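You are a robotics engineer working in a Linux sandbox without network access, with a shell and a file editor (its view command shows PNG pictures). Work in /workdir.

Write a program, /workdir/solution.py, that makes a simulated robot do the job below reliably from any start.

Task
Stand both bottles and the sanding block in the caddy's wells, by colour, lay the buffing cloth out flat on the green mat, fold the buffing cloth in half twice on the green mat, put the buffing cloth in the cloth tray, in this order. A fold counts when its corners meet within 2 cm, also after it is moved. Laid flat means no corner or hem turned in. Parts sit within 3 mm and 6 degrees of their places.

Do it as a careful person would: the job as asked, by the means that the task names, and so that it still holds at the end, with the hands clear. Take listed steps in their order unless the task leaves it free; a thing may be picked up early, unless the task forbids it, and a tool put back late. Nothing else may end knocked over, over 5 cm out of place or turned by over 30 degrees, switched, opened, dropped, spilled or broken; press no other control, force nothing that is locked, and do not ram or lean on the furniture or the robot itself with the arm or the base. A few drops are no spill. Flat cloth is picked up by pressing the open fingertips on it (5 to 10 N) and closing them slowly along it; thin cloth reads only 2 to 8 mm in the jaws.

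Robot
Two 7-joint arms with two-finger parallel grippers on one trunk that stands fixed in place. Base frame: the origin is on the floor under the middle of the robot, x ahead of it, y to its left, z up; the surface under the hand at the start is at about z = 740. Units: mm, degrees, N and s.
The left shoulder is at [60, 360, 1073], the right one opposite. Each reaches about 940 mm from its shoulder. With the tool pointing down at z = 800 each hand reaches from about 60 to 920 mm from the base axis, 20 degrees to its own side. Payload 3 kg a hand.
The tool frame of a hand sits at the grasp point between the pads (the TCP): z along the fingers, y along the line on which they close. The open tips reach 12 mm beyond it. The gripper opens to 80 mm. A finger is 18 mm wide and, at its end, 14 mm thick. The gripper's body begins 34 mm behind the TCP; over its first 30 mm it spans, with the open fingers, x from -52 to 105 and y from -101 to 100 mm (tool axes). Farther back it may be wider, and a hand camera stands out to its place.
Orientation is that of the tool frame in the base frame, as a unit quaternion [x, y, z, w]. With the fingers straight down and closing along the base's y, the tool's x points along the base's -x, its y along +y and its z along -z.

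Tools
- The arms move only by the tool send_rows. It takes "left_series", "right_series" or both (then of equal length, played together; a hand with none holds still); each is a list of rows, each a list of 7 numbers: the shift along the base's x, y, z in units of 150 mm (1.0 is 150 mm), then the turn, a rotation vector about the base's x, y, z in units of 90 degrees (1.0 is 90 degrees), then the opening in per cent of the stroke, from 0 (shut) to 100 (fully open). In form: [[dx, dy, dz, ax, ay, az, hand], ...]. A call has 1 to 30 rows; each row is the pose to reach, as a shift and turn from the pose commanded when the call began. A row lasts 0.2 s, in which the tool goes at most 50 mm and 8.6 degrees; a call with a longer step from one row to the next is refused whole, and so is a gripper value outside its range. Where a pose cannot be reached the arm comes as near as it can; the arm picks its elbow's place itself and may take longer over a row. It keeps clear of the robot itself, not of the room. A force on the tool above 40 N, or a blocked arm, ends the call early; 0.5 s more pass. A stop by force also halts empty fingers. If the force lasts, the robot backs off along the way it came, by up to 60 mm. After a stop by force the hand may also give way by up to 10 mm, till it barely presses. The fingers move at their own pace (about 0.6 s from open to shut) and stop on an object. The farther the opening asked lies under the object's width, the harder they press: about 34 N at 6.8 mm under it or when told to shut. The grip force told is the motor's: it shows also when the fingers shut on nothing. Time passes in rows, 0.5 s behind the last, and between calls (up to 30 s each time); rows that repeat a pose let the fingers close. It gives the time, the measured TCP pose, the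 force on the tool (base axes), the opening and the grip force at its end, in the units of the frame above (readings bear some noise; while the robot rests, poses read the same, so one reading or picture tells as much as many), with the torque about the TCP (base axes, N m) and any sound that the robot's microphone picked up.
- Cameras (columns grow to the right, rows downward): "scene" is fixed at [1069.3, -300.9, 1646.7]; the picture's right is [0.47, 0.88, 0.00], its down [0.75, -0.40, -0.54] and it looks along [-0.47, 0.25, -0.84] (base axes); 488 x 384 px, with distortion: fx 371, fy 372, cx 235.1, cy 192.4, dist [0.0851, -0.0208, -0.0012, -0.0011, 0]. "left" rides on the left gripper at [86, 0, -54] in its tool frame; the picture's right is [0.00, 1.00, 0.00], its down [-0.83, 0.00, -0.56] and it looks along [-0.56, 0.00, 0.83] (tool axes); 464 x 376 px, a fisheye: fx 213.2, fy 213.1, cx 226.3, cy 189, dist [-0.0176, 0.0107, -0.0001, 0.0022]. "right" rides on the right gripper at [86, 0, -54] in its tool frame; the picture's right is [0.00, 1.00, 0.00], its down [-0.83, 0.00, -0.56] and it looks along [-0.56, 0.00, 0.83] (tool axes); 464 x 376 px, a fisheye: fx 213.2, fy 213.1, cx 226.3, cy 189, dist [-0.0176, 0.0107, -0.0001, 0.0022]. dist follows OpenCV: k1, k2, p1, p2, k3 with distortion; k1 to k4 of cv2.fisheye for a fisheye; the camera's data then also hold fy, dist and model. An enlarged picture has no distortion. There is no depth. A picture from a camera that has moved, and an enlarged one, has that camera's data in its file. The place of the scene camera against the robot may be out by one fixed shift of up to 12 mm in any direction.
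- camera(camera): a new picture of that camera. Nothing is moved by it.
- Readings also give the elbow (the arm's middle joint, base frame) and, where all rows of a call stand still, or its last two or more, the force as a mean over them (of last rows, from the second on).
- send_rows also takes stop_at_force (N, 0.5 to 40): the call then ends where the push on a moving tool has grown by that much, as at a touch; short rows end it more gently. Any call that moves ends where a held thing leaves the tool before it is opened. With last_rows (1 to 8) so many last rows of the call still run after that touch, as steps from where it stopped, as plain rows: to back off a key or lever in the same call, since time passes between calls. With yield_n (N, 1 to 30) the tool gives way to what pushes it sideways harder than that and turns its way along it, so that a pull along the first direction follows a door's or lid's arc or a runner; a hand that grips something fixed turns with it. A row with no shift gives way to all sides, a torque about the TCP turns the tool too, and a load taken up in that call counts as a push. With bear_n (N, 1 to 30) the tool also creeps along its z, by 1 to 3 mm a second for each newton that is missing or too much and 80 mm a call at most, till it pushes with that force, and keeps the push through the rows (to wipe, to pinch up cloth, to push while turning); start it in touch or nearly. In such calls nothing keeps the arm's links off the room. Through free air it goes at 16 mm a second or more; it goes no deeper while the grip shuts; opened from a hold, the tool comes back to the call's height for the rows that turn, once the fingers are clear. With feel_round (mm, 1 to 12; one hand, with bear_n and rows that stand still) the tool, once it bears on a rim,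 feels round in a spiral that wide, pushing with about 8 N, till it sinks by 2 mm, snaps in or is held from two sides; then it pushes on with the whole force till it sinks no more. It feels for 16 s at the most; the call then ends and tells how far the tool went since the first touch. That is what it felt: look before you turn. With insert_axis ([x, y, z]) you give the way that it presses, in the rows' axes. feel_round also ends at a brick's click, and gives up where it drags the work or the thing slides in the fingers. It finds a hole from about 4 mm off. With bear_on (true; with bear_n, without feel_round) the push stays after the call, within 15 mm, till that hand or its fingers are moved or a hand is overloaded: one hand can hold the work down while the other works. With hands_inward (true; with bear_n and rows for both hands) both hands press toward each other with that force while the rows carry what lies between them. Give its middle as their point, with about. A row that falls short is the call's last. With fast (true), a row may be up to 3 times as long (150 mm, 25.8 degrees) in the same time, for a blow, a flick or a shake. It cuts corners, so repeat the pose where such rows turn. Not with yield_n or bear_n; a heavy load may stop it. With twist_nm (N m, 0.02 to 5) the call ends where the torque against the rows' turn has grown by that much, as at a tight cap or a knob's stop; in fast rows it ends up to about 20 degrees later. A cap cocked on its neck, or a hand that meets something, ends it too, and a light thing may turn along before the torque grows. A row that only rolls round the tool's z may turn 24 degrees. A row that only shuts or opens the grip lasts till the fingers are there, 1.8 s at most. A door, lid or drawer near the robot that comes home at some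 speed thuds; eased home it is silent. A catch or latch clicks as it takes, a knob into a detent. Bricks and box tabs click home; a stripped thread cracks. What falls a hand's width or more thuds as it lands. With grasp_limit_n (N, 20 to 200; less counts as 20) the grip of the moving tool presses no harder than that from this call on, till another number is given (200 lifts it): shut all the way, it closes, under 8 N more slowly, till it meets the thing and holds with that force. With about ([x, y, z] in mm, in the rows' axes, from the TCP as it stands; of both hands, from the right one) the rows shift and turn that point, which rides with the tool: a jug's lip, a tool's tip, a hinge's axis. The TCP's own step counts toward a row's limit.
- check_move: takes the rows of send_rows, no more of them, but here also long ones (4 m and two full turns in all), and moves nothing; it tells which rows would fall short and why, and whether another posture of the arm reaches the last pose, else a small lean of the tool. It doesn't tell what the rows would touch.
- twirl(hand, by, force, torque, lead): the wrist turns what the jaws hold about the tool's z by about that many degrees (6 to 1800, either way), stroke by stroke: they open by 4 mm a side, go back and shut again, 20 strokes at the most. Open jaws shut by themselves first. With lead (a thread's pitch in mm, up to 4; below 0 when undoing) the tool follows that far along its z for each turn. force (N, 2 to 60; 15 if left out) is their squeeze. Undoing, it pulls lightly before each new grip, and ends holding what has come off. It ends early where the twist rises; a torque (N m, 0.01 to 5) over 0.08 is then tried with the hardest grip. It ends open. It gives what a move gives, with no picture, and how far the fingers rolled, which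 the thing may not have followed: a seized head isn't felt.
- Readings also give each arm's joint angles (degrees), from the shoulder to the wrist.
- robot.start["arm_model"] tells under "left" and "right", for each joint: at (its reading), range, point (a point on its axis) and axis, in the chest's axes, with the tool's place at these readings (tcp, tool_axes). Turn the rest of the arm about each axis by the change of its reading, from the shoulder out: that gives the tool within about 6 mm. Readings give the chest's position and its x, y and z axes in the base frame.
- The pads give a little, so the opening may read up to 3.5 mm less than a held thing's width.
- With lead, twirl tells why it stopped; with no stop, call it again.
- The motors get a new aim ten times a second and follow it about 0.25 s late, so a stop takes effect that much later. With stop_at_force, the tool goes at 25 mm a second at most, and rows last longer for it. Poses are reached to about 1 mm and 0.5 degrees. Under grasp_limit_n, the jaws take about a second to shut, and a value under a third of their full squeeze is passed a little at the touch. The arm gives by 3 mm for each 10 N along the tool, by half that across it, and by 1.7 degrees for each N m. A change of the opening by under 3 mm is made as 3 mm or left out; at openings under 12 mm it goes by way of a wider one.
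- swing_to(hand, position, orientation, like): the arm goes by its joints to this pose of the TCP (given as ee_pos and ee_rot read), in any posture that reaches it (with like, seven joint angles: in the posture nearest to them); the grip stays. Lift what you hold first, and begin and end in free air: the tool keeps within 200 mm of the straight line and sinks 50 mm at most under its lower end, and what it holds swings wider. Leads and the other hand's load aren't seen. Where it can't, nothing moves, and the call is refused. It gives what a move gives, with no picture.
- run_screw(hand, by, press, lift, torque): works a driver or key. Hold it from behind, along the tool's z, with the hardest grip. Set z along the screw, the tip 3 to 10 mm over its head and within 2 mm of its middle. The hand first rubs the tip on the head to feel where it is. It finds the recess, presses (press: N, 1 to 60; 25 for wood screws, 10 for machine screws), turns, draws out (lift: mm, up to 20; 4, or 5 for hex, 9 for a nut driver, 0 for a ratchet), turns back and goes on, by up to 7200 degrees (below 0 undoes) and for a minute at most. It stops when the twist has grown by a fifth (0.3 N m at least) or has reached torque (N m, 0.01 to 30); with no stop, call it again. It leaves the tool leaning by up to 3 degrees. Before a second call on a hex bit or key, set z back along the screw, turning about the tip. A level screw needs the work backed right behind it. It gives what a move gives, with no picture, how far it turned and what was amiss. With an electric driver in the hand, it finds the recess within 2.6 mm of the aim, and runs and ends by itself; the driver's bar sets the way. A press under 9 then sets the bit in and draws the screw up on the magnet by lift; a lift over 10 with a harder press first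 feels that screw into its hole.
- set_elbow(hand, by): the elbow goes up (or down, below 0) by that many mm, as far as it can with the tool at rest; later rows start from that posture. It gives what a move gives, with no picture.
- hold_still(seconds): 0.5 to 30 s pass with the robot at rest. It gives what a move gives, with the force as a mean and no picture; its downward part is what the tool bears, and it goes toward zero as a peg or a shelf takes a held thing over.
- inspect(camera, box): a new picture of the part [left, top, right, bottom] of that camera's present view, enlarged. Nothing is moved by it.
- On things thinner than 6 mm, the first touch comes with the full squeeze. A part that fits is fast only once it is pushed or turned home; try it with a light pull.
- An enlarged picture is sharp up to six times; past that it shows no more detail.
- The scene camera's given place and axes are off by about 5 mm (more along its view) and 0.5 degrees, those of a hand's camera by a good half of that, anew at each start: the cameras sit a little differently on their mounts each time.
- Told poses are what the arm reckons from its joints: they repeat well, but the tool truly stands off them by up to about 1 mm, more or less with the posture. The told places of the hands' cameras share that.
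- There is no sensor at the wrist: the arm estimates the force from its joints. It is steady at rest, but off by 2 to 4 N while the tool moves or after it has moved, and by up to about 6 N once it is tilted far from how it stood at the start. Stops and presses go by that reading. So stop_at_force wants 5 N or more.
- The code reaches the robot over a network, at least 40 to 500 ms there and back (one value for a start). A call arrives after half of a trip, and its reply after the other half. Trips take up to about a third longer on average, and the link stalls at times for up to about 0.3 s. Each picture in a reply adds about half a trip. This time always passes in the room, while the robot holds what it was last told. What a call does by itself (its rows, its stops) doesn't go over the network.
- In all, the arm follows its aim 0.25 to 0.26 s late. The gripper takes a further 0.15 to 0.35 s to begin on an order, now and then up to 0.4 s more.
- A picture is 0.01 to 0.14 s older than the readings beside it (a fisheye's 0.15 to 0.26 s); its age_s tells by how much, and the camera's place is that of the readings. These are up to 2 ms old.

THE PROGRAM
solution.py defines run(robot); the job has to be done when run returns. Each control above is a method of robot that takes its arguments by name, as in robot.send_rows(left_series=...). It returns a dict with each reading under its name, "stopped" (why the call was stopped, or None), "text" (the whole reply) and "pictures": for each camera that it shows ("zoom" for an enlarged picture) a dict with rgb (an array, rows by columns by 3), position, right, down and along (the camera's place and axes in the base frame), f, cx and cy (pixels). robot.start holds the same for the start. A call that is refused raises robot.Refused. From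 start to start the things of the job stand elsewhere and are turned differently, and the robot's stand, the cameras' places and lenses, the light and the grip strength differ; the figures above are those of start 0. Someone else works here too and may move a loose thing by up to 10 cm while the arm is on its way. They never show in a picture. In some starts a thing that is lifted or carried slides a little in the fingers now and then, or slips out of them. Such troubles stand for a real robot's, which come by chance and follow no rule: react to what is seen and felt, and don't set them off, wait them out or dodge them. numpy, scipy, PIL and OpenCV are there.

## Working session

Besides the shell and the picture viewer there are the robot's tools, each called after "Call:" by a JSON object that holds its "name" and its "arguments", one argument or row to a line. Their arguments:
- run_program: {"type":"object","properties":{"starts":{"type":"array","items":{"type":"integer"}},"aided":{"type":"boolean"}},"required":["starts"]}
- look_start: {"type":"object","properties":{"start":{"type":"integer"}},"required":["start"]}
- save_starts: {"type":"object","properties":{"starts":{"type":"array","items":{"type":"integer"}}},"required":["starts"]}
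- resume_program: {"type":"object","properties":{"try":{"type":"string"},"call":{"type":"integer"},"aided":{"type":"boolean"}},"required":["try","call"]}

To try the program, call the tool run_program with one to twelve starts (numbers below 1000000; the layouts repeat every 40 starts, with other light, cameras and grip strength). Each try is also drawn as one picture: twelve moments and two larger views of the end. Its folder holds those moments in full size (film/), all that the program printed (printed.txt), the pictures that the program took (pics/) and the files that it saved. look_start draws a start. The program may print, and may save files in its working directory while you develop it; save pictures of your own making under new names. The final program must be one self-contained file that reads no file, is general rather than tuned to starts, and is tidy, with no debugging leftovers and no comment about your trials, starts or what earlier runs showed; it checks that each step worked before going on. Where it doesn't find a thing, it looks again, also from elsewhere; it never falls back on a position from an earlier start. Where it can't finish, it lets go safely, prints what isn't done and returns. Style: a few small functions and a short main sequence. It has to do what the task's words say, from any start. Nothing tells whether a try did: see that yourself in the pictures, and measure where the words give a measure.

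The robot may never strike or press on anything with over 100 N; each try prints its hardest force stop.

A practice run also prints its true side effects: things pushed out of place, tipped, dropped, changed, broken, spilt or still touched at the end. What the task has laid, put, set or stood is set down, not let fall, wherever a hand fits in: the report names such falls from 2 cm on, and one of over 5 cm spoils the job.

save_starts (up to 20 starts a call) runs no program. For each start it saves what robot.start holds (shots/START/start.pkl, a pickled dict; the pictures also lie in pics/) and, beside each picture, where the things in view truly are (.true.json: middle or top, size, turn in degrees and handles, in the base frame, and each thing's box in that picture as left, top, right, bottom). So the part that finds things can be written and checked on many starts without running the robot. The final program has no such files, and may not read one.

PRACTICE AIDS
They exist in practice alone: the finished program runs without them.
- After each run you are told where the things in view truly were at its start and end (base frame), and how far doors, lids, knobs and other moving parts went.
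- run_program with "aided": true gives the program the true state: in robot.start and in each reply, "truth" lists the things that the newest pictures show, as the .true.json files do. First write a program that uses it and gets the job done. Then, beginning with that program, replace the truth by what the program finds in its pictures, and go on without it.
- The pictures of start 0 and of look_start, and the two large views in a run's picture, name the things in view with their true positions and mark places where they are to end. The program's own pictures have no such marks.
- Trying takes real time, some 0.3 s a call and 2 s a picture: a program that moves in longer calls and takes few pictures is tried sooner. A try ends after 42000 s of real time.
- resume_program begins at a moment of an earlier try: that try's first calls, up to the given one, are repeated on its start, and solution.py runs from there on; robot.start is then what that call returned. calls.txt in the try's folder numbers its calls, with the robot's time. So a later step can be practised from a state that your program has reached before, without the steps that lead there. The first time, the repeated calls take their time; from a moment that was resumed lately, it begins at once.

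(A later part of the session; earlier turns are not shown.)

```bash
cd /workdir && wc -l src/*.py dev/q.py && cat src/a_core.py src/h_main.py
```

```text
   293 src/a_core.py
   186 src/b_see.py
   213 src/c1_partsee.py
   229 src/c2_parts.py
   165 src/d1_clothsee.py
   113 src/d2_stack.py
   214 src/e_hold.py
   273 src/f_spread.py
   259 src/g_fold.py
    55 src/h_main.py
    67 dev/q.py
  2067 total
import itertools

import cv2
import numpy as np
from scipy import ndimage, optimize, signal
from scipy.spatial.transform import Rotation as Rot

HANDS = ('left', 'right')
SIDE = {'left': 1, 'right': -1}
OTHER = {'left': 'right', 'right': 'left'}
SHOULDER = {h: np.array([60.0, 360.0 * SIDE[h], 1073.0]) for h in HANDS}
UPPER_ARM, FOREARM = 327.0, 393.0
ARM_SPAN = 703.0        # shoulder to wrist, a little short of the stretched arm
TIP = 12.0              # fingertips beyond the TCP
BENCH = 740.0
MAT, MAT_SIZE = 742.0, (380.0, 400.0)
CLOTH = 296.0           # side of the square cloth
HALF = CLOTH / 2
TRAY_SIZE, TRAY_FLOOR, TRAY_RIM = 210.0, 744.0, 765.0
OVER, CLEAR = 900.0, 1190.0     # TCP heights above the filled caddy, and above everything on the bench
LENS = np.array([86.0, 0.0, -54.0])     # hand camera in the tool frame
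BODY = np.array([[(-23, -102, -105), (23, 102, -34)],       # boxes round the gripper, its camera and the wrist
                 [(-53, -24, -105), (105, 24, -49)], [(-62, -62, -280), (62, 62, -105)]])
NOTHING = np.zeros((1, 3))      # a set of obstacles that is in nobody's way


class Failed(Exception):
    """A step could not be done."""


def require(condition, problem):
    if not condition:
        raise Failed(problem)


# ---------------------------------------------------------------- geometry

def first(entry):
    return entry[0]


def norm(v):
    return float(np.linalg.norm(v))


def unit(v):
    return np.asarray(v, float) / (norm(v) + 1e-9)


def wrap(angle, period=360):
    return (angle + period / 2) % period - period / 2


def heading(v):
    return float(np.degrees(np.arctan2(v[1], v[0])))


def way(angle):
    return np.array([np.cos(np.radians(angle)), np.sin(np.radians(angle))])


def left_of(v):
    return np.array([-v[1], v[0]])


class Rect:
    """A rectangle on the bench; its axis u points away from the robot, v to the left."""

    def __init__(self, centre, angle, size):
        quarter = round(angle / 90)
        self.centre, self.angle = np.asarray(centre[:2], float), angle - 90 * quarter
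        self.size = np.array(size[::-1] if quarter % 2 else size, float)
        self.axes = np.array([way(self.angle), way(self.angle + 90)])

    def at(self, u, v):
        return self.centre + np.array([u, v]) @ self.axes

    def local(self, xy):
        return (np.asarray(xy) - self.centre) @ self.axes.T

    def inset(self, xy):
        """How far inside the border points lie."""
        return (self.size / 2 - np.abs(self.local(xy))).min(-1)


def pose(xy, z, yaw=0.0, lean=(0, 0), gap=80.0):
    """A hand's pose: place, turn about the vertical, the way the fingers lean (degrees), opening."""
    return np.array([xy[0], xy[1], z, yaw, lean[0], lean[1], gap], float)


def changed(q, xy=None, z=None, yaw=None, lean=None, gap=None):
    q = q.copy()
    for where, value in ((slice(0, 2), xy), (2, z), (3, yaw), (slice(4, 6), lean), (6, gap)):
        if value is not None:
            q[where] = value
    return q


def tool_rot(q):
    return (Rot.from_rotvec([q[5], -q[4], 0], degrees=True) * Rot.from_euler('z', q[3], degrees=True)
            * Rot.from_quat([0, 1, 0, 0]))


def finger_way(q):
    tilt = np.radians(np.hypot(q[4], q[5]))
    return np.array([*unit(q[4:6]) * np.sin(tilt), -np.cos(tilt)])


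def outward(hand, xy):
    return unit(np.asarray(xy[:2]) - SHOULDER[hand][:2])


def nearer_hand(xy):
    return 'left' if xy[1] > 0 else 'right'


def stretch(hand, q):
    """Distance from the shoulder to the wrist that a pose needs."""
    axis = finger_way(q)
    v = q[:3] - 207 * axis - SHOULDER[hand]
    along = v @ axis
    return float(np.hypot(along, norm(v - along * axis) - 88))


def wrist_bend(hand, q):
    """Angle between the forearm and the fingers; near zero the wrist would have to spin round."""
    lean = q[4:6] @ outward(hand, q)
    wrist = [norm(q[:2] - SHOULDER[hand][:2]), q[2] - SHOULDER[hand][2]] + 207 * way(90 + lean) - 88 * way(lean)
    cosine = (norm(wrist) ** 2 + FOREARM ** 2 - UPPER_ARM ** 2) / (2 * norm(wrist) * FOREARM)
    return 78 + heading(wrist) - np.degrees(np.arccos(min(cosine, 1))) - lean


def body_height(q):
    """How high the lowest point of the hand, fingers apart, is over the bench."""
    return q[2] - BENCH + (BODY * tool_rot(q).as_matrix()[2]).min(1).sum(1).min()


def leaned_out(hand, q, span=ARM_SPAN):
    """The pose with the fingers leaning outward as far as the arm's length calls for, and lifted if it has to be."""
    best = q
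    for extra in range(1, 60):
        if stretch(hand, best) <= span:
            break
        trial = changed(q, lean=q[4:6] + extra * outward(hand, q))
        if stretch(hand, trial) > stretch(hand, best):
            break
        best = trial
    return q if best is q else changed(best, z=q[2] + max(0, 8 - body_height(best)))


def easy_yaw(hand, xy):
    """The yaw at which the last joint is in the middle of its range."""
    return heading(outward(hand, xy)) - 45 * SIDE[hand]


def yaw_for(hand, xy, yaw, period=360):
    return easy_yaw(hand, xy) + wrap(yaw - easy_yaw(hand, xy), period)


def clearance(q, points):
    """How near the hand comes to any of the points and, fingers apart, to the bench."""
    local = (points - q[:3]) @ tool_rot(q).as_matrix()
    local[:, 1] = np.abs(local[:, 1])
    pad = q[6] / 2
    boxes = np.array([[(-9, pad, -12), (9, pad + 15, TIP)], [(-12, pad, -34), (12, pad + 28, -12)], *BODY])
    outside = np.maximum(boxes[:, None, 0] - local, local - boxes[:, None, 1])
    return float(min(body_height(q), (np.linalg.norm(np.maximum(outside, 0), axis=2) + np.minimum(outside.max(2), 0)).min()))


def awkwardness(hand, q, obstacles):
    """A cost that is small for a roomy pose in easy reach, and over 100 for one that cannot be taken."""
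    room, far = clearance(q, obstacles), stretch(hand, q)
    twist = abs(q[3] - easy_yaw(hand, q))
    return (max(0, 20 - room) + 30 * max(0, 6 - room) + 0.2 * max(0, far - ARM_SPAN + 25) + 20 * max(0, far - ARM_SPAN)
            + 0.02 * twist + 4 * max(0, twist - 140) + 2 * max(0, 18 - wrist_bend(hand, q)))


# ---------------------------------------------------------------- the arms

def row(position, rotation, q):
    """The row that takes a hand from a position and rotation to a pose."""
    return [*((q[:3] - position) / 150).tolist(), *((tool_rot(q) * rotation.inv()).as_rotvec(degrees=True) / 90).tolist(),
            float(np.clip(q[6] / 0.8, 0, 100))]


class Rig:
    """Moves the hands through absolute poses and keeps the newest readings."""

    def __init__(self, robot):
        self.robot = robot
        self.read = robot.start
        self.mount = {h: np.zeros(6) for h in HANDS}
        self.obstacles, self.slack = NOTHING, 0
        self.aim = {h: self.measured(h, min(self.opening(h), 80.0)) for h in HANDS}

    def pos(self, hand):
        return np.array(self.read[hand + '_ee_pos'], float)

    def rot(self, hand):
        return Rot.from_quat(self.read[hand + '_ee_rot'])

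    def opening(self, hand):
        return float(self.read[hand + '_opening'])

    def measured(self, hand, gap):
        p, axis = self.pos(hand), self.rot(hand).apply([0, 0, 1])
        q = pose(p, p[2], 0, unit(axis[:2]) * np.degrees(np.arccos(np.clip(-axis[2], -1, 1))), gap)
        roll = (tool_rot(q).inv() * self.rot(hand)).as_rotvec(degrees=True)[2]
        return changed(q, yaw=yaw_for(hand, p, -roll))

    def trace(self, ways, step, span):
        """Poses, one a row, along straight lines through each hand's waypoints."""
        now = {h: self.measured(h, self.aim[h][6]) for h in ways}
        rows = {h: [] for h in ways}
        for i in range(max(len(w) for w in ways.values())):
            goal = {h: w[min(i, len(w) - 1)] for h, w in ways.items()}
            part = np.linspace(0, 1, 41)
            fine = {h: np.array([leaned_out(h, now[h] + (goal[h] - now[h]) * t, span) if t else now[h] for t in part])
                    for h in ways}
            cost = np.full(40, 1e-4)
            for path in fine.values():
                d = np.diff(path, axis=0)
                turn = np.hypot(d[:, 3], np.hypot(d[:, 4], d[:, 5])) + 0.3 * np.hypot(d[:, 4], d[:, 5])
                cost = np.maximum(cost, np.maximum(np.linalg.norm(d[:, :3], axis=1) / step, turn / 7.8))
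            run = np.r_[0, np.cumsum(cost)]
            marks = np.linspace(0, run[-1], int(np.ceil(run[-1])) + 1)[1:]
            for h, path in fine.items():
                rows[h] += list(np.array([np.interp(marks, run, column) for column in path.T]).T)
                now[h] = path[-1]
        return rows

    def move(self, ways, step=45.0, hold=0, exact=False, **options):
        """ways: {hand: [pose, ...]}. Unless exact, far hands lean outward. Returns why it was stopped, or None."""
        rows = {h: r + [r[-1]] * hold for h, r in self.trace(ways, step, np.inf if exact else ARM_SPAN).items()}
        for h in ways:
            least = min(1, clearance(self.measured(h, self.aim[h][6]), self.obstacles) - 1)
            if min(clearance(q, self.obstacles) for q in rows[h]) < least:
                log('  NO ROOM', h, min(rows[h], key=lambda q: clearance(q, self.obstacles)).round().tolist())
                return 'no room'
        base = {h: (self.pos(h), self.rot(h)) for h in ways}
        self.aim.update({h: w[-1].copy() for h, w in ways.items()})
        for begin in range(0, len(next(iter(rows.values()))), 30):
            series = {}
            for h in ways:
                part, (p, r) = rows[h][begin:begin + 30], base[h]
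                series[h + '_series'] = [row(p, r, q) for q in part]
                base[h] = (part[-1][:3], tool_rot(part[-1]))
            self.read = self.robot.send_rows(**series, **options)
            if self.read['stopped'] or any(norm(self.pos(h) - base[h][0]) > 9 for h in ways):
                return self.read['stopped'] or 'out of reach'
        return None

    def rise(self, hand, z):
        return self.move({hand: [changed(self.measured(hand, self.aim[hand][6]), z=z)]}, step=25, exact=True)

    def settle(self, hand, elbow=0):
        """In free air, swings an arm that is wound up or short of its aim into a plain posture,
        with the elbow this far inward."""
        joints, q = self.read[hand + '_joint angles'], leaned_out(hand, self.aim[hand])
        if abs(joints[2] + elbow) > 18 or abs(joints[4]) > 80 or norm(self.pos(hand) - q[:3]) > 9:
            out = heading(outward(hand, q))
            plain = [elbow - SIDE[hand] * out, joints[1], -elbow, joints[3], 0, 70, float(SIDE[hand] * (q[3] - out))]
            t = self.read['t']  # DBG
            try:
                self.read = self.robot.swing_to(hand=hand, position=q[:3].tolist(),
                                                orientation=tool_rot(q).as_quat().tolist(), like=plain)
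            except self.robot.Refused:
                self.aim[hand] = self.measured(hand, q[6])
            log('settle', hand, joints, '->', self.read[hand + '_joint angles'], round(self.read['t'] - t, 1), self.read['stopped'])

    def grip(self, hands, gaps, **options):
        """Takes the fingers through these openings, a row each, with the hands at rest."""
        rows = [[0, 0, 0, 0, 0, 0, float(g / 0.8)] for g in gaps]
        self.read = self.robot.send_rows(**{h + '_series': rows for h in hands}, **options)
        for h in hands:
            self.aim[h][6] = gaps[-1]
        return self.read['stopped']


def parked(hand):
    return pose((440, 420 * SIDE[hand]), CLEAR)


def park(rig, hands=HANDS):
    rig.move({h: [changed(rig.aim[h], z=max(rig.aim[h][2], OVER)), parked(h)] for h in hands})
    for hand in hands:
        rig.settle(hand)


def make_way(rig, hand):
    """Parks the other hand, unless it is parked. This one draws back with it, as it may stand in its way."""
    if norm(rig.aim[OTHER[hand]][:3] - parked(OTHER[hand])[:3]) > 1:
        park(rig)


# ---------------------------------------------------------------- the job

ATTEMPTS = 12


def find_tray(rig, tray, caddy):
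    """Looks where the tray stands now, and notes its rim and the caddy as the things to keep clear of."""
    cam = look_down(rig, nearer_hand(tray.centre), tray.centre, 230)
    tray = find_sheet([cam], 'blue', TRAY_SIZE, TRAY_RIM - 3) or survey(rig, tray)[1]
    rim = [[*tray.at(*p), TRAY_RIM] for t in np.linspace(-105, 105, 15) for edge in (-105, 105) for p in ((t, edge), (edge, t))]
    rig.obstacles = np.vstack([caddy, rim])
    log('tray', (tray.centre - rig.robot.T['cloth tray_top']['top'][:2]).round(), round(wrap(tray.angle - rig.robot.T['cloth tray_top']['yaw'], 90)))
    return tray


def do_cloth(rig, mat, tray, caddy):
    """Spreads the cloth, folds it twice and stows it. Where a step goes wrong, it is spread anew."""
    side, open_corner = int(np.sign(mat.local(tray.centre)[1])), None
    for attempt in range(ATTEMPTS):
        rig.slack = attempt
        try:
            tray = find_tray(rig, tray, caddy)
            sheet, open_corner = spread_cloth(rig, mat, tray, open_corner), None
            dbg_flat(rig, mat, sheet, side)
            open_corner = mat.at(-190, -side * HALF)
            corners = lay_half_over(rig, mat, sheet, side, *place_for_folds(mat, rig.obstacles, side))
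            folded = fold_again(rig, mat, *corners[::side])
            tray = find_tray(rig, tray, caddy)
            open_corner = tray.at(-HALF / 2, -side * HALF / 2)
            stow(rig, mat, tray, *folded)
            dbg_done(rig)
            return
        except Failed as problem:
            dbg_failed(rig, problem)
            put_down(rig, mat)
            if attempt == ATTEMPTS - 1:
                raise


def run(robot):
    robot = Spy(robot)  # DBG
    rig = Rig(robot)
    robot.rig = rig  # DBG
    try:
        mat, tray = survey(rig)
        rig.obstacles = caddy = fill_caddy(rig, mat, tray)
        for hand in HANDS:
            mat = measure_mat(rig, hand, mat)
        rig.mat_dbg = (mat.centre, mat.angle, mat.size)  # DBG
        do_cloth(rig, mat, tray, caddy)
    except (Failed, robot.Refused) as problem:
        print('The job is not done:', problem)
    park(rig)
```

```bash
cd /workdir && cat src/g_fold.py
```

```text
# ---------------------------------------------------------------- folding and stowing the cloth

FOLD_GAP, LANDING = 50.0, 33.0      # scoop for the first fold, and how far short of the lower hem it ends
END_GAP, END_DEPTH, END_LANDING = 45.0, 1.9, 44.0       # the same at the end of the once folded cloth
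END_INSET, END_WIDTH = 30.0, 100.0                      # from its open side to the first hand, and on to the second
SPINE_GAP, SPINE_DEPTH = 44.0, 3.1                      # scoop at the second crease
NEST = 14.0                         # the inner layer gains this much in the second fold
SHORT = np.array([[10], [3], [0], [0]])                 # how far the four layers draw back on the way to the tray
SHEAR = np.array([[1], [0.65], [0.25], [0]])            # how far the four layers follow a sliding finger


def seen_near(rig, hand, mat, xy):
    """The points of cloth round a place on the mat, from that place, as the camera of a holding hand shows them."""
    plan = Plan(picture(rig, hand), xy, 70, MAT + 3, 0.7)
    mask = ndimage.binary_opening(cloth_mask(plan, mat), iterations=2)
    return plan.points[mask.ravel() & (mat.inset(plan.points[:, :2]) > -1), :2] - xy


def corner_near(rig, hand, mat, xy, back, out):
    """The corner of the lying cloth near a place, whose two edges face these ways."""
    points = seen_near(rig, hand, mat, xy)
    if len(points) < 500:
        return xy
    points = points[np.linalg.norm(points - points[np.argmax(points @ (out + back))], axis=1) < 30]
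    return xy + np.percentile(points @ back, 98) * back + np.percentile(points @ out, 99) * out


def at_edge(spots, outline, inward, gap):
    """The poses of a scoop, each shifted to where the edge truly is in front of its fingers."""
    def shift(xy):
        points = outline[np.abs((outline - xy) @ left_of(inward)) < 13] - xy
        return min(points @ inward, default=SHY - gap) + gap - SHY

    return {h: changed(q, xy=q[:2] + shift(q[:2] + TIP * finger_way(q)[:2]) * inward) for h, q in spots.items()}


def smooth_corner(rig, corner, across, along):
    """Smooths a corner next to a grip: twice across the edge that was gripped, and once along it."""
    for inset in (13, 36):
        smooth(rig, corner + inset * along + 6 * across, across, END_DEPTH)
    smooth(rig, corner + 6 * along + 18 * across, along, END_DEPTH)


def zigzag(start, angle, steps):
    return [pair_poses(start + run * way(angle - 90), MAT + z, angle, WIDTH) for run, z in steps]


def reaching_pair(middle, z, angle):
    """Both hands one behind the other, tilted as far as the farther one needs it and lifted clear of the bench."""
    for tilt in range(0, 31, 2):
        poses = pair_poses(middle, z, angle, END_WIDTH, tilt * np.sign(way(angle)[0]) * way(angle))
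        if all(stretch(h, q) < ARM_SPAN for h, q in poses.items()):
            break
    lift = max(0, 9 - min(map(body_height, poses.values())))
    return {h: changed(q, z=z + lift) for h, q in poses.items()}


def end_over_end(obstacles, a, b):
    """The cost, the poses to scoop and those to carry for the easiest way to lay corner a of the once folded cloth
    onto corner b. Its open side runs between them and faces the robot."""
    options, inward = [], unit(b - a)
    across = -left_of(inward) * np.sign(inward[1])
    start = a + (END_INSET + END_WIDTH / 2) * across
    for hand, tilt in itertools.product(HANDS, (0, 7)):
        angle = 90 + wrap(heading(-SIDE[hand] * across) - 90)
        spots = pair_poses(start + (END_GAP - SHY) * inward, MAT + 17, angle, END_WIDTH, tilt * across)
        path = [reaching_pair(start + run * inward + 2 * across, MAT + z, angle)
                for run, z in ((105, 88), (HALF, 108), (200, 96), (norm(b - a) - END_LANDING, 48))]
        cost = (strain({h: scooping(q, inward, END_DEPTH, END_GAP) for h, q in spots.items()}, obstacles, True)
                + strain(path[-1], obstacles, True) + tilt)
        options.append((cost, spots, path))
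    return min(options, key=first)


def place_for_folds(mat, obstacles, side):
    """Where the open side of the once folded cloth is best laid, for its end on this side to be folded over:
    its middle and its angle."""
    def cost(start, angle):
        end = side * HALF * way(angle)
        return (sum(end_over_end(obstacles, start + error + end, start + error - end)[0] for error in ((8, -15), (8, 15)))
                + sum(strain(s, obstacles) for s in zigzag(start - end / 12, angle, [(210, 130), (LANDING, 22)]))
                + 6 * max(0, 20 + overhang(mat, start + HALF / 2 * way(angle - 90), angle, (CLOTH, HALF))))

    return min(((mat.at(u + 2.4 * abs(turn), v), mat.angle + 90 + side * turn)
                for u in (-168, -181) for v in range(-40, 41, 16) for turn in range(0, 25, 6)), key=lambda place: cost(*place))


def lay_half_over(rig, mat, sheet, side, start, angle):
    """Lifts the flat cloth by its near hem, lays half of it away from the robot and the other half back on top,
    onto the lower corners as they are seen. Returns those corners."""
    (_, spots), middle = min(((hem_grasp(mat, rig.obstacles, m, unit(sheet.centre - m), WIDTH), m) for m in sheet.middles
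                              if m[0] < sheet.centre[0] - 60), key=lambda o: o[0][0])
    inward = unit(sheet.centre - middle)
    facing = heading(inward) + 90
    lift = zigzag(middle, facing, [(60, 150)]) + swing(middle + 90 * inward, facing, start - 66 * way(angle - 90), angle, MAT + 315, WIDTH)
    require(spots and scoop(rig, at_edge(spots, sheet.outline, inward, FOLD_GAP), inward, HEM_DEPTH, FOLD_GAP) and carry(rig, lift, hold=5)
            and carry(rig, zigzag(start, angle, ((-66, 270), (210, 130), (170, 108), (120, 78))), step=22, hold=1), 'the first fold was not made')
    for steps in ([(LANDING + 30, 62)], [(LANDING + 12, 38), (LANDING, 22)]):
        left, right = (corner_near(rig, h, mat, start + SIDE[h] * HALF * way(angle), way(angle + 90), SIDE[h] * way(angle))
                       for h in HANDS)
        log('  corners', left.round(), right.round(), ((left + right) / 2 - start).round())
        start, angle = (left + right) / 2 - side * 6 * way(angle), heading(left - right)
        require(carry(rig, zigzag(start, angle, steps), step=15, hold=1), 'the first fold was not made')
    let_go(rig, HANDS)
    for end in (1, -1):
        smooth_corner(rig, start + end * HALF * way(angle), way(angle - 90), -end * way(angle))
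    return left, right


def take_end(rig, spots, near, inward):
    """Grips both layers at an end by their faces. The hand at the crease goes first and raises the edge for the other one."""
    far, spots = OTHER[near], {**spots, near: changed(spots[near], xy=spots[near][:2] - 12 * inward)}
    raised = changed(spots[far], xy=spots[far][:2] + 12 * inward + 13 * unit((spots[near] - spots[far])[:2]), z=MAT + 52)
    depths = pin(rig, spots, inward, END_DEPTH, END_GAP)
    if not (depths and gather(rig, {far: spots[far]}, inward, depths, END_GAP) and carry(rig, [{far: raised}], step=10, exact=True)):
        return False
    if gather(rig, {near: spots[near]}, inward, depths, END_GAP) and rig.opening(near) > 2.2:
        return True
    log('RESULT dropped end', rig.opening(near))
    rig.move({h: [changed(q, xy=q[:2] - 22 * inward, z=q[2] + 4)] for h, q in spots.items()}, step=10, exact=True)
    return False


def lay_end_over(rig, strip, a, b):
    """Lays the end of the once folded cloth that has corner a onto the one with corner b.
    The opening hands go on forward as far as there is room, so that the gripped edge does not fall back."""
    inward, (cost, spots, path) = unit(b - a), end_over_end(rig.obstacles, a, b)
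    near = min(HANDS, key=lambda h: norm(spots[h][:2] - a))
    if not take_end(rig, at_edge(spots, strip.outline, inward, END_GAP), near, inward):
        return False
    dbg_end(rig, near, inward, 'shut')
    if not carry(rig, path[:2], step=18, hold=1, exact=True):
        return False
    dbg_end(rig, near, inward, 'up')
    if not carry(rig, path[2:], step=18, hold=1, exact=True):
        return False
    room = next((run for run in range(30, 0, -5) if all(clearance(changed(q, xy=q[:2] + run * inward), rig.obstacles) > 6
                                                        for q in path[-1].values())), 0)
    log('RESULT fold2', near, round(cost), rig.opening(near), rig.opening(OTHER[near]), room, '@', rig.robot.calls)
    rig.grip(HANDS, [16, 30])
    rig.move({h: [changed(q, xy=q[:2] + room * inward, z=q[2] + up, gap=30) for up in (5, 90)] for h, q in path[-1].items()}, step=10)
    return True


def spine_of(square, lead):
    """The middle of the second crease, which faces about this way, and the way that it faces."""
    middles = np.roll(square.middles, -np.argmax(square.middles @ lead), axis=0)
    return middles[0], unit(middles[0] - middles[2] + left_of(middles[3] - middles[1]))


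def draw_into_tray(rig, hand, tray, square, lead):
    """Takes the folded cloth by its second crease, which faces this way, and draws it over the rim into the tray.
    The grip is well away from the open side, where it would pull the layers apart."""
    middle, lead = spine_of(square, lead)
    middle, into = middle - SIDE[hand] * 28 * left_of(lead), SIDE[hand] * tray.axes[1]
    spots = at_edge({hand: pose(middle, MAT + 17, yaw_for(hand, middle, heading(lead) + 90, 180), gap=0)}, square.outline, -lead, SPINE_GAP)
    q = spots[hand]
    path = [changed(q, z=830)] + [changed(q, xy=tray.at(u, SIDE[hand] * v), z=z, yaw=q[3] + wrap(heading(into) - heading(lead)))
                                  for u, v, z in ((-8, -110, 830), (22, 15, 830), (31, 48, 800), (36, 68, TRAY_FLOOR + 20))]
    if not scoop(rig, spots, -lead, SPINE_DEPTH, SPINE_GAP):
        return False
    dbg_end(rig, hand, -lead, 'spine')
    if not carry(rig, [{hand: p} for p in path], step=15, hold=1):
        return False
    dbg_end(rig, hand, -into, 'laid')
    let_go(rig, [hand])
    return True


def folded_shape(rig, mat, xy, long):
    """The sides of the folded cloth round a place, which must be half as wide as the cloth and this long."""
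    view = see_cloth(rig, mat, xy, long / 2 + 62)
    dbg(rig, 's', view)
    quad = Quad(view.outline)
    log('RESULT shape', np.round(quad.spans), round(quad.blunt), round(quad.ragged), 'call', rig.robot.calls)
    require(quad.matches(HALF + 5, long, 32), 'the cloth is not folded in half')
    return quad


def match_pairs(rig, strip, corners):
    """Slides the upper corners of the once folded cloth onto the lower ones; the first one stays short by what it will
    gain in the second fold. Returns guesses at the two corners of each end."""
    aims = np.outer((NEST, 2), unit(corners[1] - corners[0])) + 2 * unit(strip.middles[3] - strip.centre)
    ends, unsure = [scattered([*corner, MAT], 0, 5) for corner in corners], {0, 1}
    for attempt, k in itertools.product(range(4), (1, 0)):
        if k in unsure:
            inward = strip.inward(corners[k])
            stack = Stack(rig, corners[k], inward, MAT)
            ends[k] = stack.sift(scattered(ends[k], 0, 1.5), SHEAR[::3])
            dbg_stack(rig, stack, ends[k])
            shift = (ends[k][:, 1].mean(0) - stack.top)[:2] + aims[k]
            if attempt == 3 or norm(shift) < 5 + 1.5 * attempt:
                require(norm(shift) < 10 + rig.slack and apart(ends[k][..., :2]).mean() < 20, 'the corners of the first fold do not meet')
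                unsure.remove(k)
            else:
                nudge(rig, stack.top[:2] + 22 * inward, inward, shift, MAT)
                unsure |= {1 - k} if norm(shift) > 17 else set()
    return ends


def match_stack(rig, square, guesses, floor, limit):
    """Slides the upper layers at the open corner onto the lower ones. Takes and returns guesses at the four corners."""
    shifts = np.mgrid[-30:31:2, -30:31:2, :1].reshape(3, -1).T
    for attempt in range(5):
        corner = guesses[:, 3, :2].mean(0)
        inward = square.inward(corner)
        stack = Stack(rig, corner, inward, floor)
        guesses = stack.sift(scattered(guesses, 0, 3, 2, 1.2), SHEAR)
        dbg_stack(rig, stack, guesses)
        gap, shift = min(((apart(guesses[:200] + SHEAR * s).mean() + 0.15 * norm(s), s) for s in shifts), key=first)
        if floor == MAT and not attempt and stack.tip[2] > 14:
            smooth(rig, stack.top[:2], inward, END_DEPTH)
        elif attempt == 4 or np.percentile(apart(guesses), 80) < 14 + attempt or gap > apart(guesses[:200]).mean() - 0.7:
            break
        else:
            nudge(rig, stack.top[:2] + 24 * inward, inward, 1.15 * shift[:2] - inward, floor)
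    require(stack.neat > 0.9 - 0.005 * (limit - 16.5 + rig.slack), 'a corner of the cloth is turned in')
    require(np.median(apart(guesses)) < limit + rig.slack / 4, 'the corners of the folded cloth do not meet')
    return guesses


def stacked(ends, ahead):
    """Guesses at the four corners once the first end is folded this way onto the other."""
    guesses, offset = ends[1][:, [1, 1, 0, 1]], 0.8 * (ends[0][:, 0] - ends[0][:, 1])
    guesses[:, 1] += offset + np.outer(NEST + 2 - 2 * offset @ ahead, ahead)
    return scattered(guesses, 0, 7, 2.5, 1)


def fold_again(rig, mat, a, b):
    """Folds the cloth in half once more, the end at corner a onto that at corner b.
    Returns its sides, the way that the new crease faces, and guesses at the corners."""
    for _ in range(3):
        ends = match_pairs(rig, folded_shape(rig, mat, mat.at(-70, 0), CLOTH), (a, b))
        a, b = (guesses[:, 1, :2].mean(0) for guesses in ends)
        strip = folded_shape(rig, mat, mat.at(-70, 0), CLOTH)
        if lay_end_over(rig, strip, a, b):
            square = folded_shape(rig, mat, strip.centre + (b - a) / 4, HALF + 5)
            return square, unit(a - b), match_stack(rig, square, stacked(ends, np.array([*unit(b - a), 0])), MAT, 19.5)
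        let_go(rig, HANDS)
    raise Failed('the second fold was not made')


def stow(rig, mat, tray, square, lead, guesses):
    """Puts the folded cloth in the tray, and sets its corners right again. The lower ones keep their place against the crease."""
    hand = 'left' if mat.local(tray.centre)[1] > 0 else 'right'
    for _ in range(3):
        square = folded_shape(rig, mat, square.centre, HALF + 5)
        if draw_into_tray(rig, hand, tray, square, lead):
            stowed = folded_shape(rig, mat, tray.centre, HALF + 5)
            log('RESULT in tray', (tray.local(stowed.centre) * [1, SIDE[hand]]).round(), round(tray.inset(stowed.outline).min()), round(SIDE[hand] * wrap(heading(stowed.middles[0] - stowed.middles[2]) - tray.angle, 90)))
            require(tray.inset(stowed.outline).min() > -6, 'the cloth does not lie in the tray')
            (old, faced), (new, faces) = spine_of(square, lead), spine_of(stowed, SIDE[hand] * tray.axes[1])
            moved = put((guesses + SHORT * [*faced, 0] - [*old, MAT]).reshape(-1, 3),
                        [*(new - 4 * faces), TRAY_FLOOR, heading(faces) - heading(faced)]).reshape(guesses.shape)
            return match_stack(rig, stowed, scattered(scattered(moved, 5), 0, 4, 2, 0), TRAY_FLOOR, 16.5)
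        put_down(rig, mat)
    raise Failed('the cloth was not put in the tray')
```

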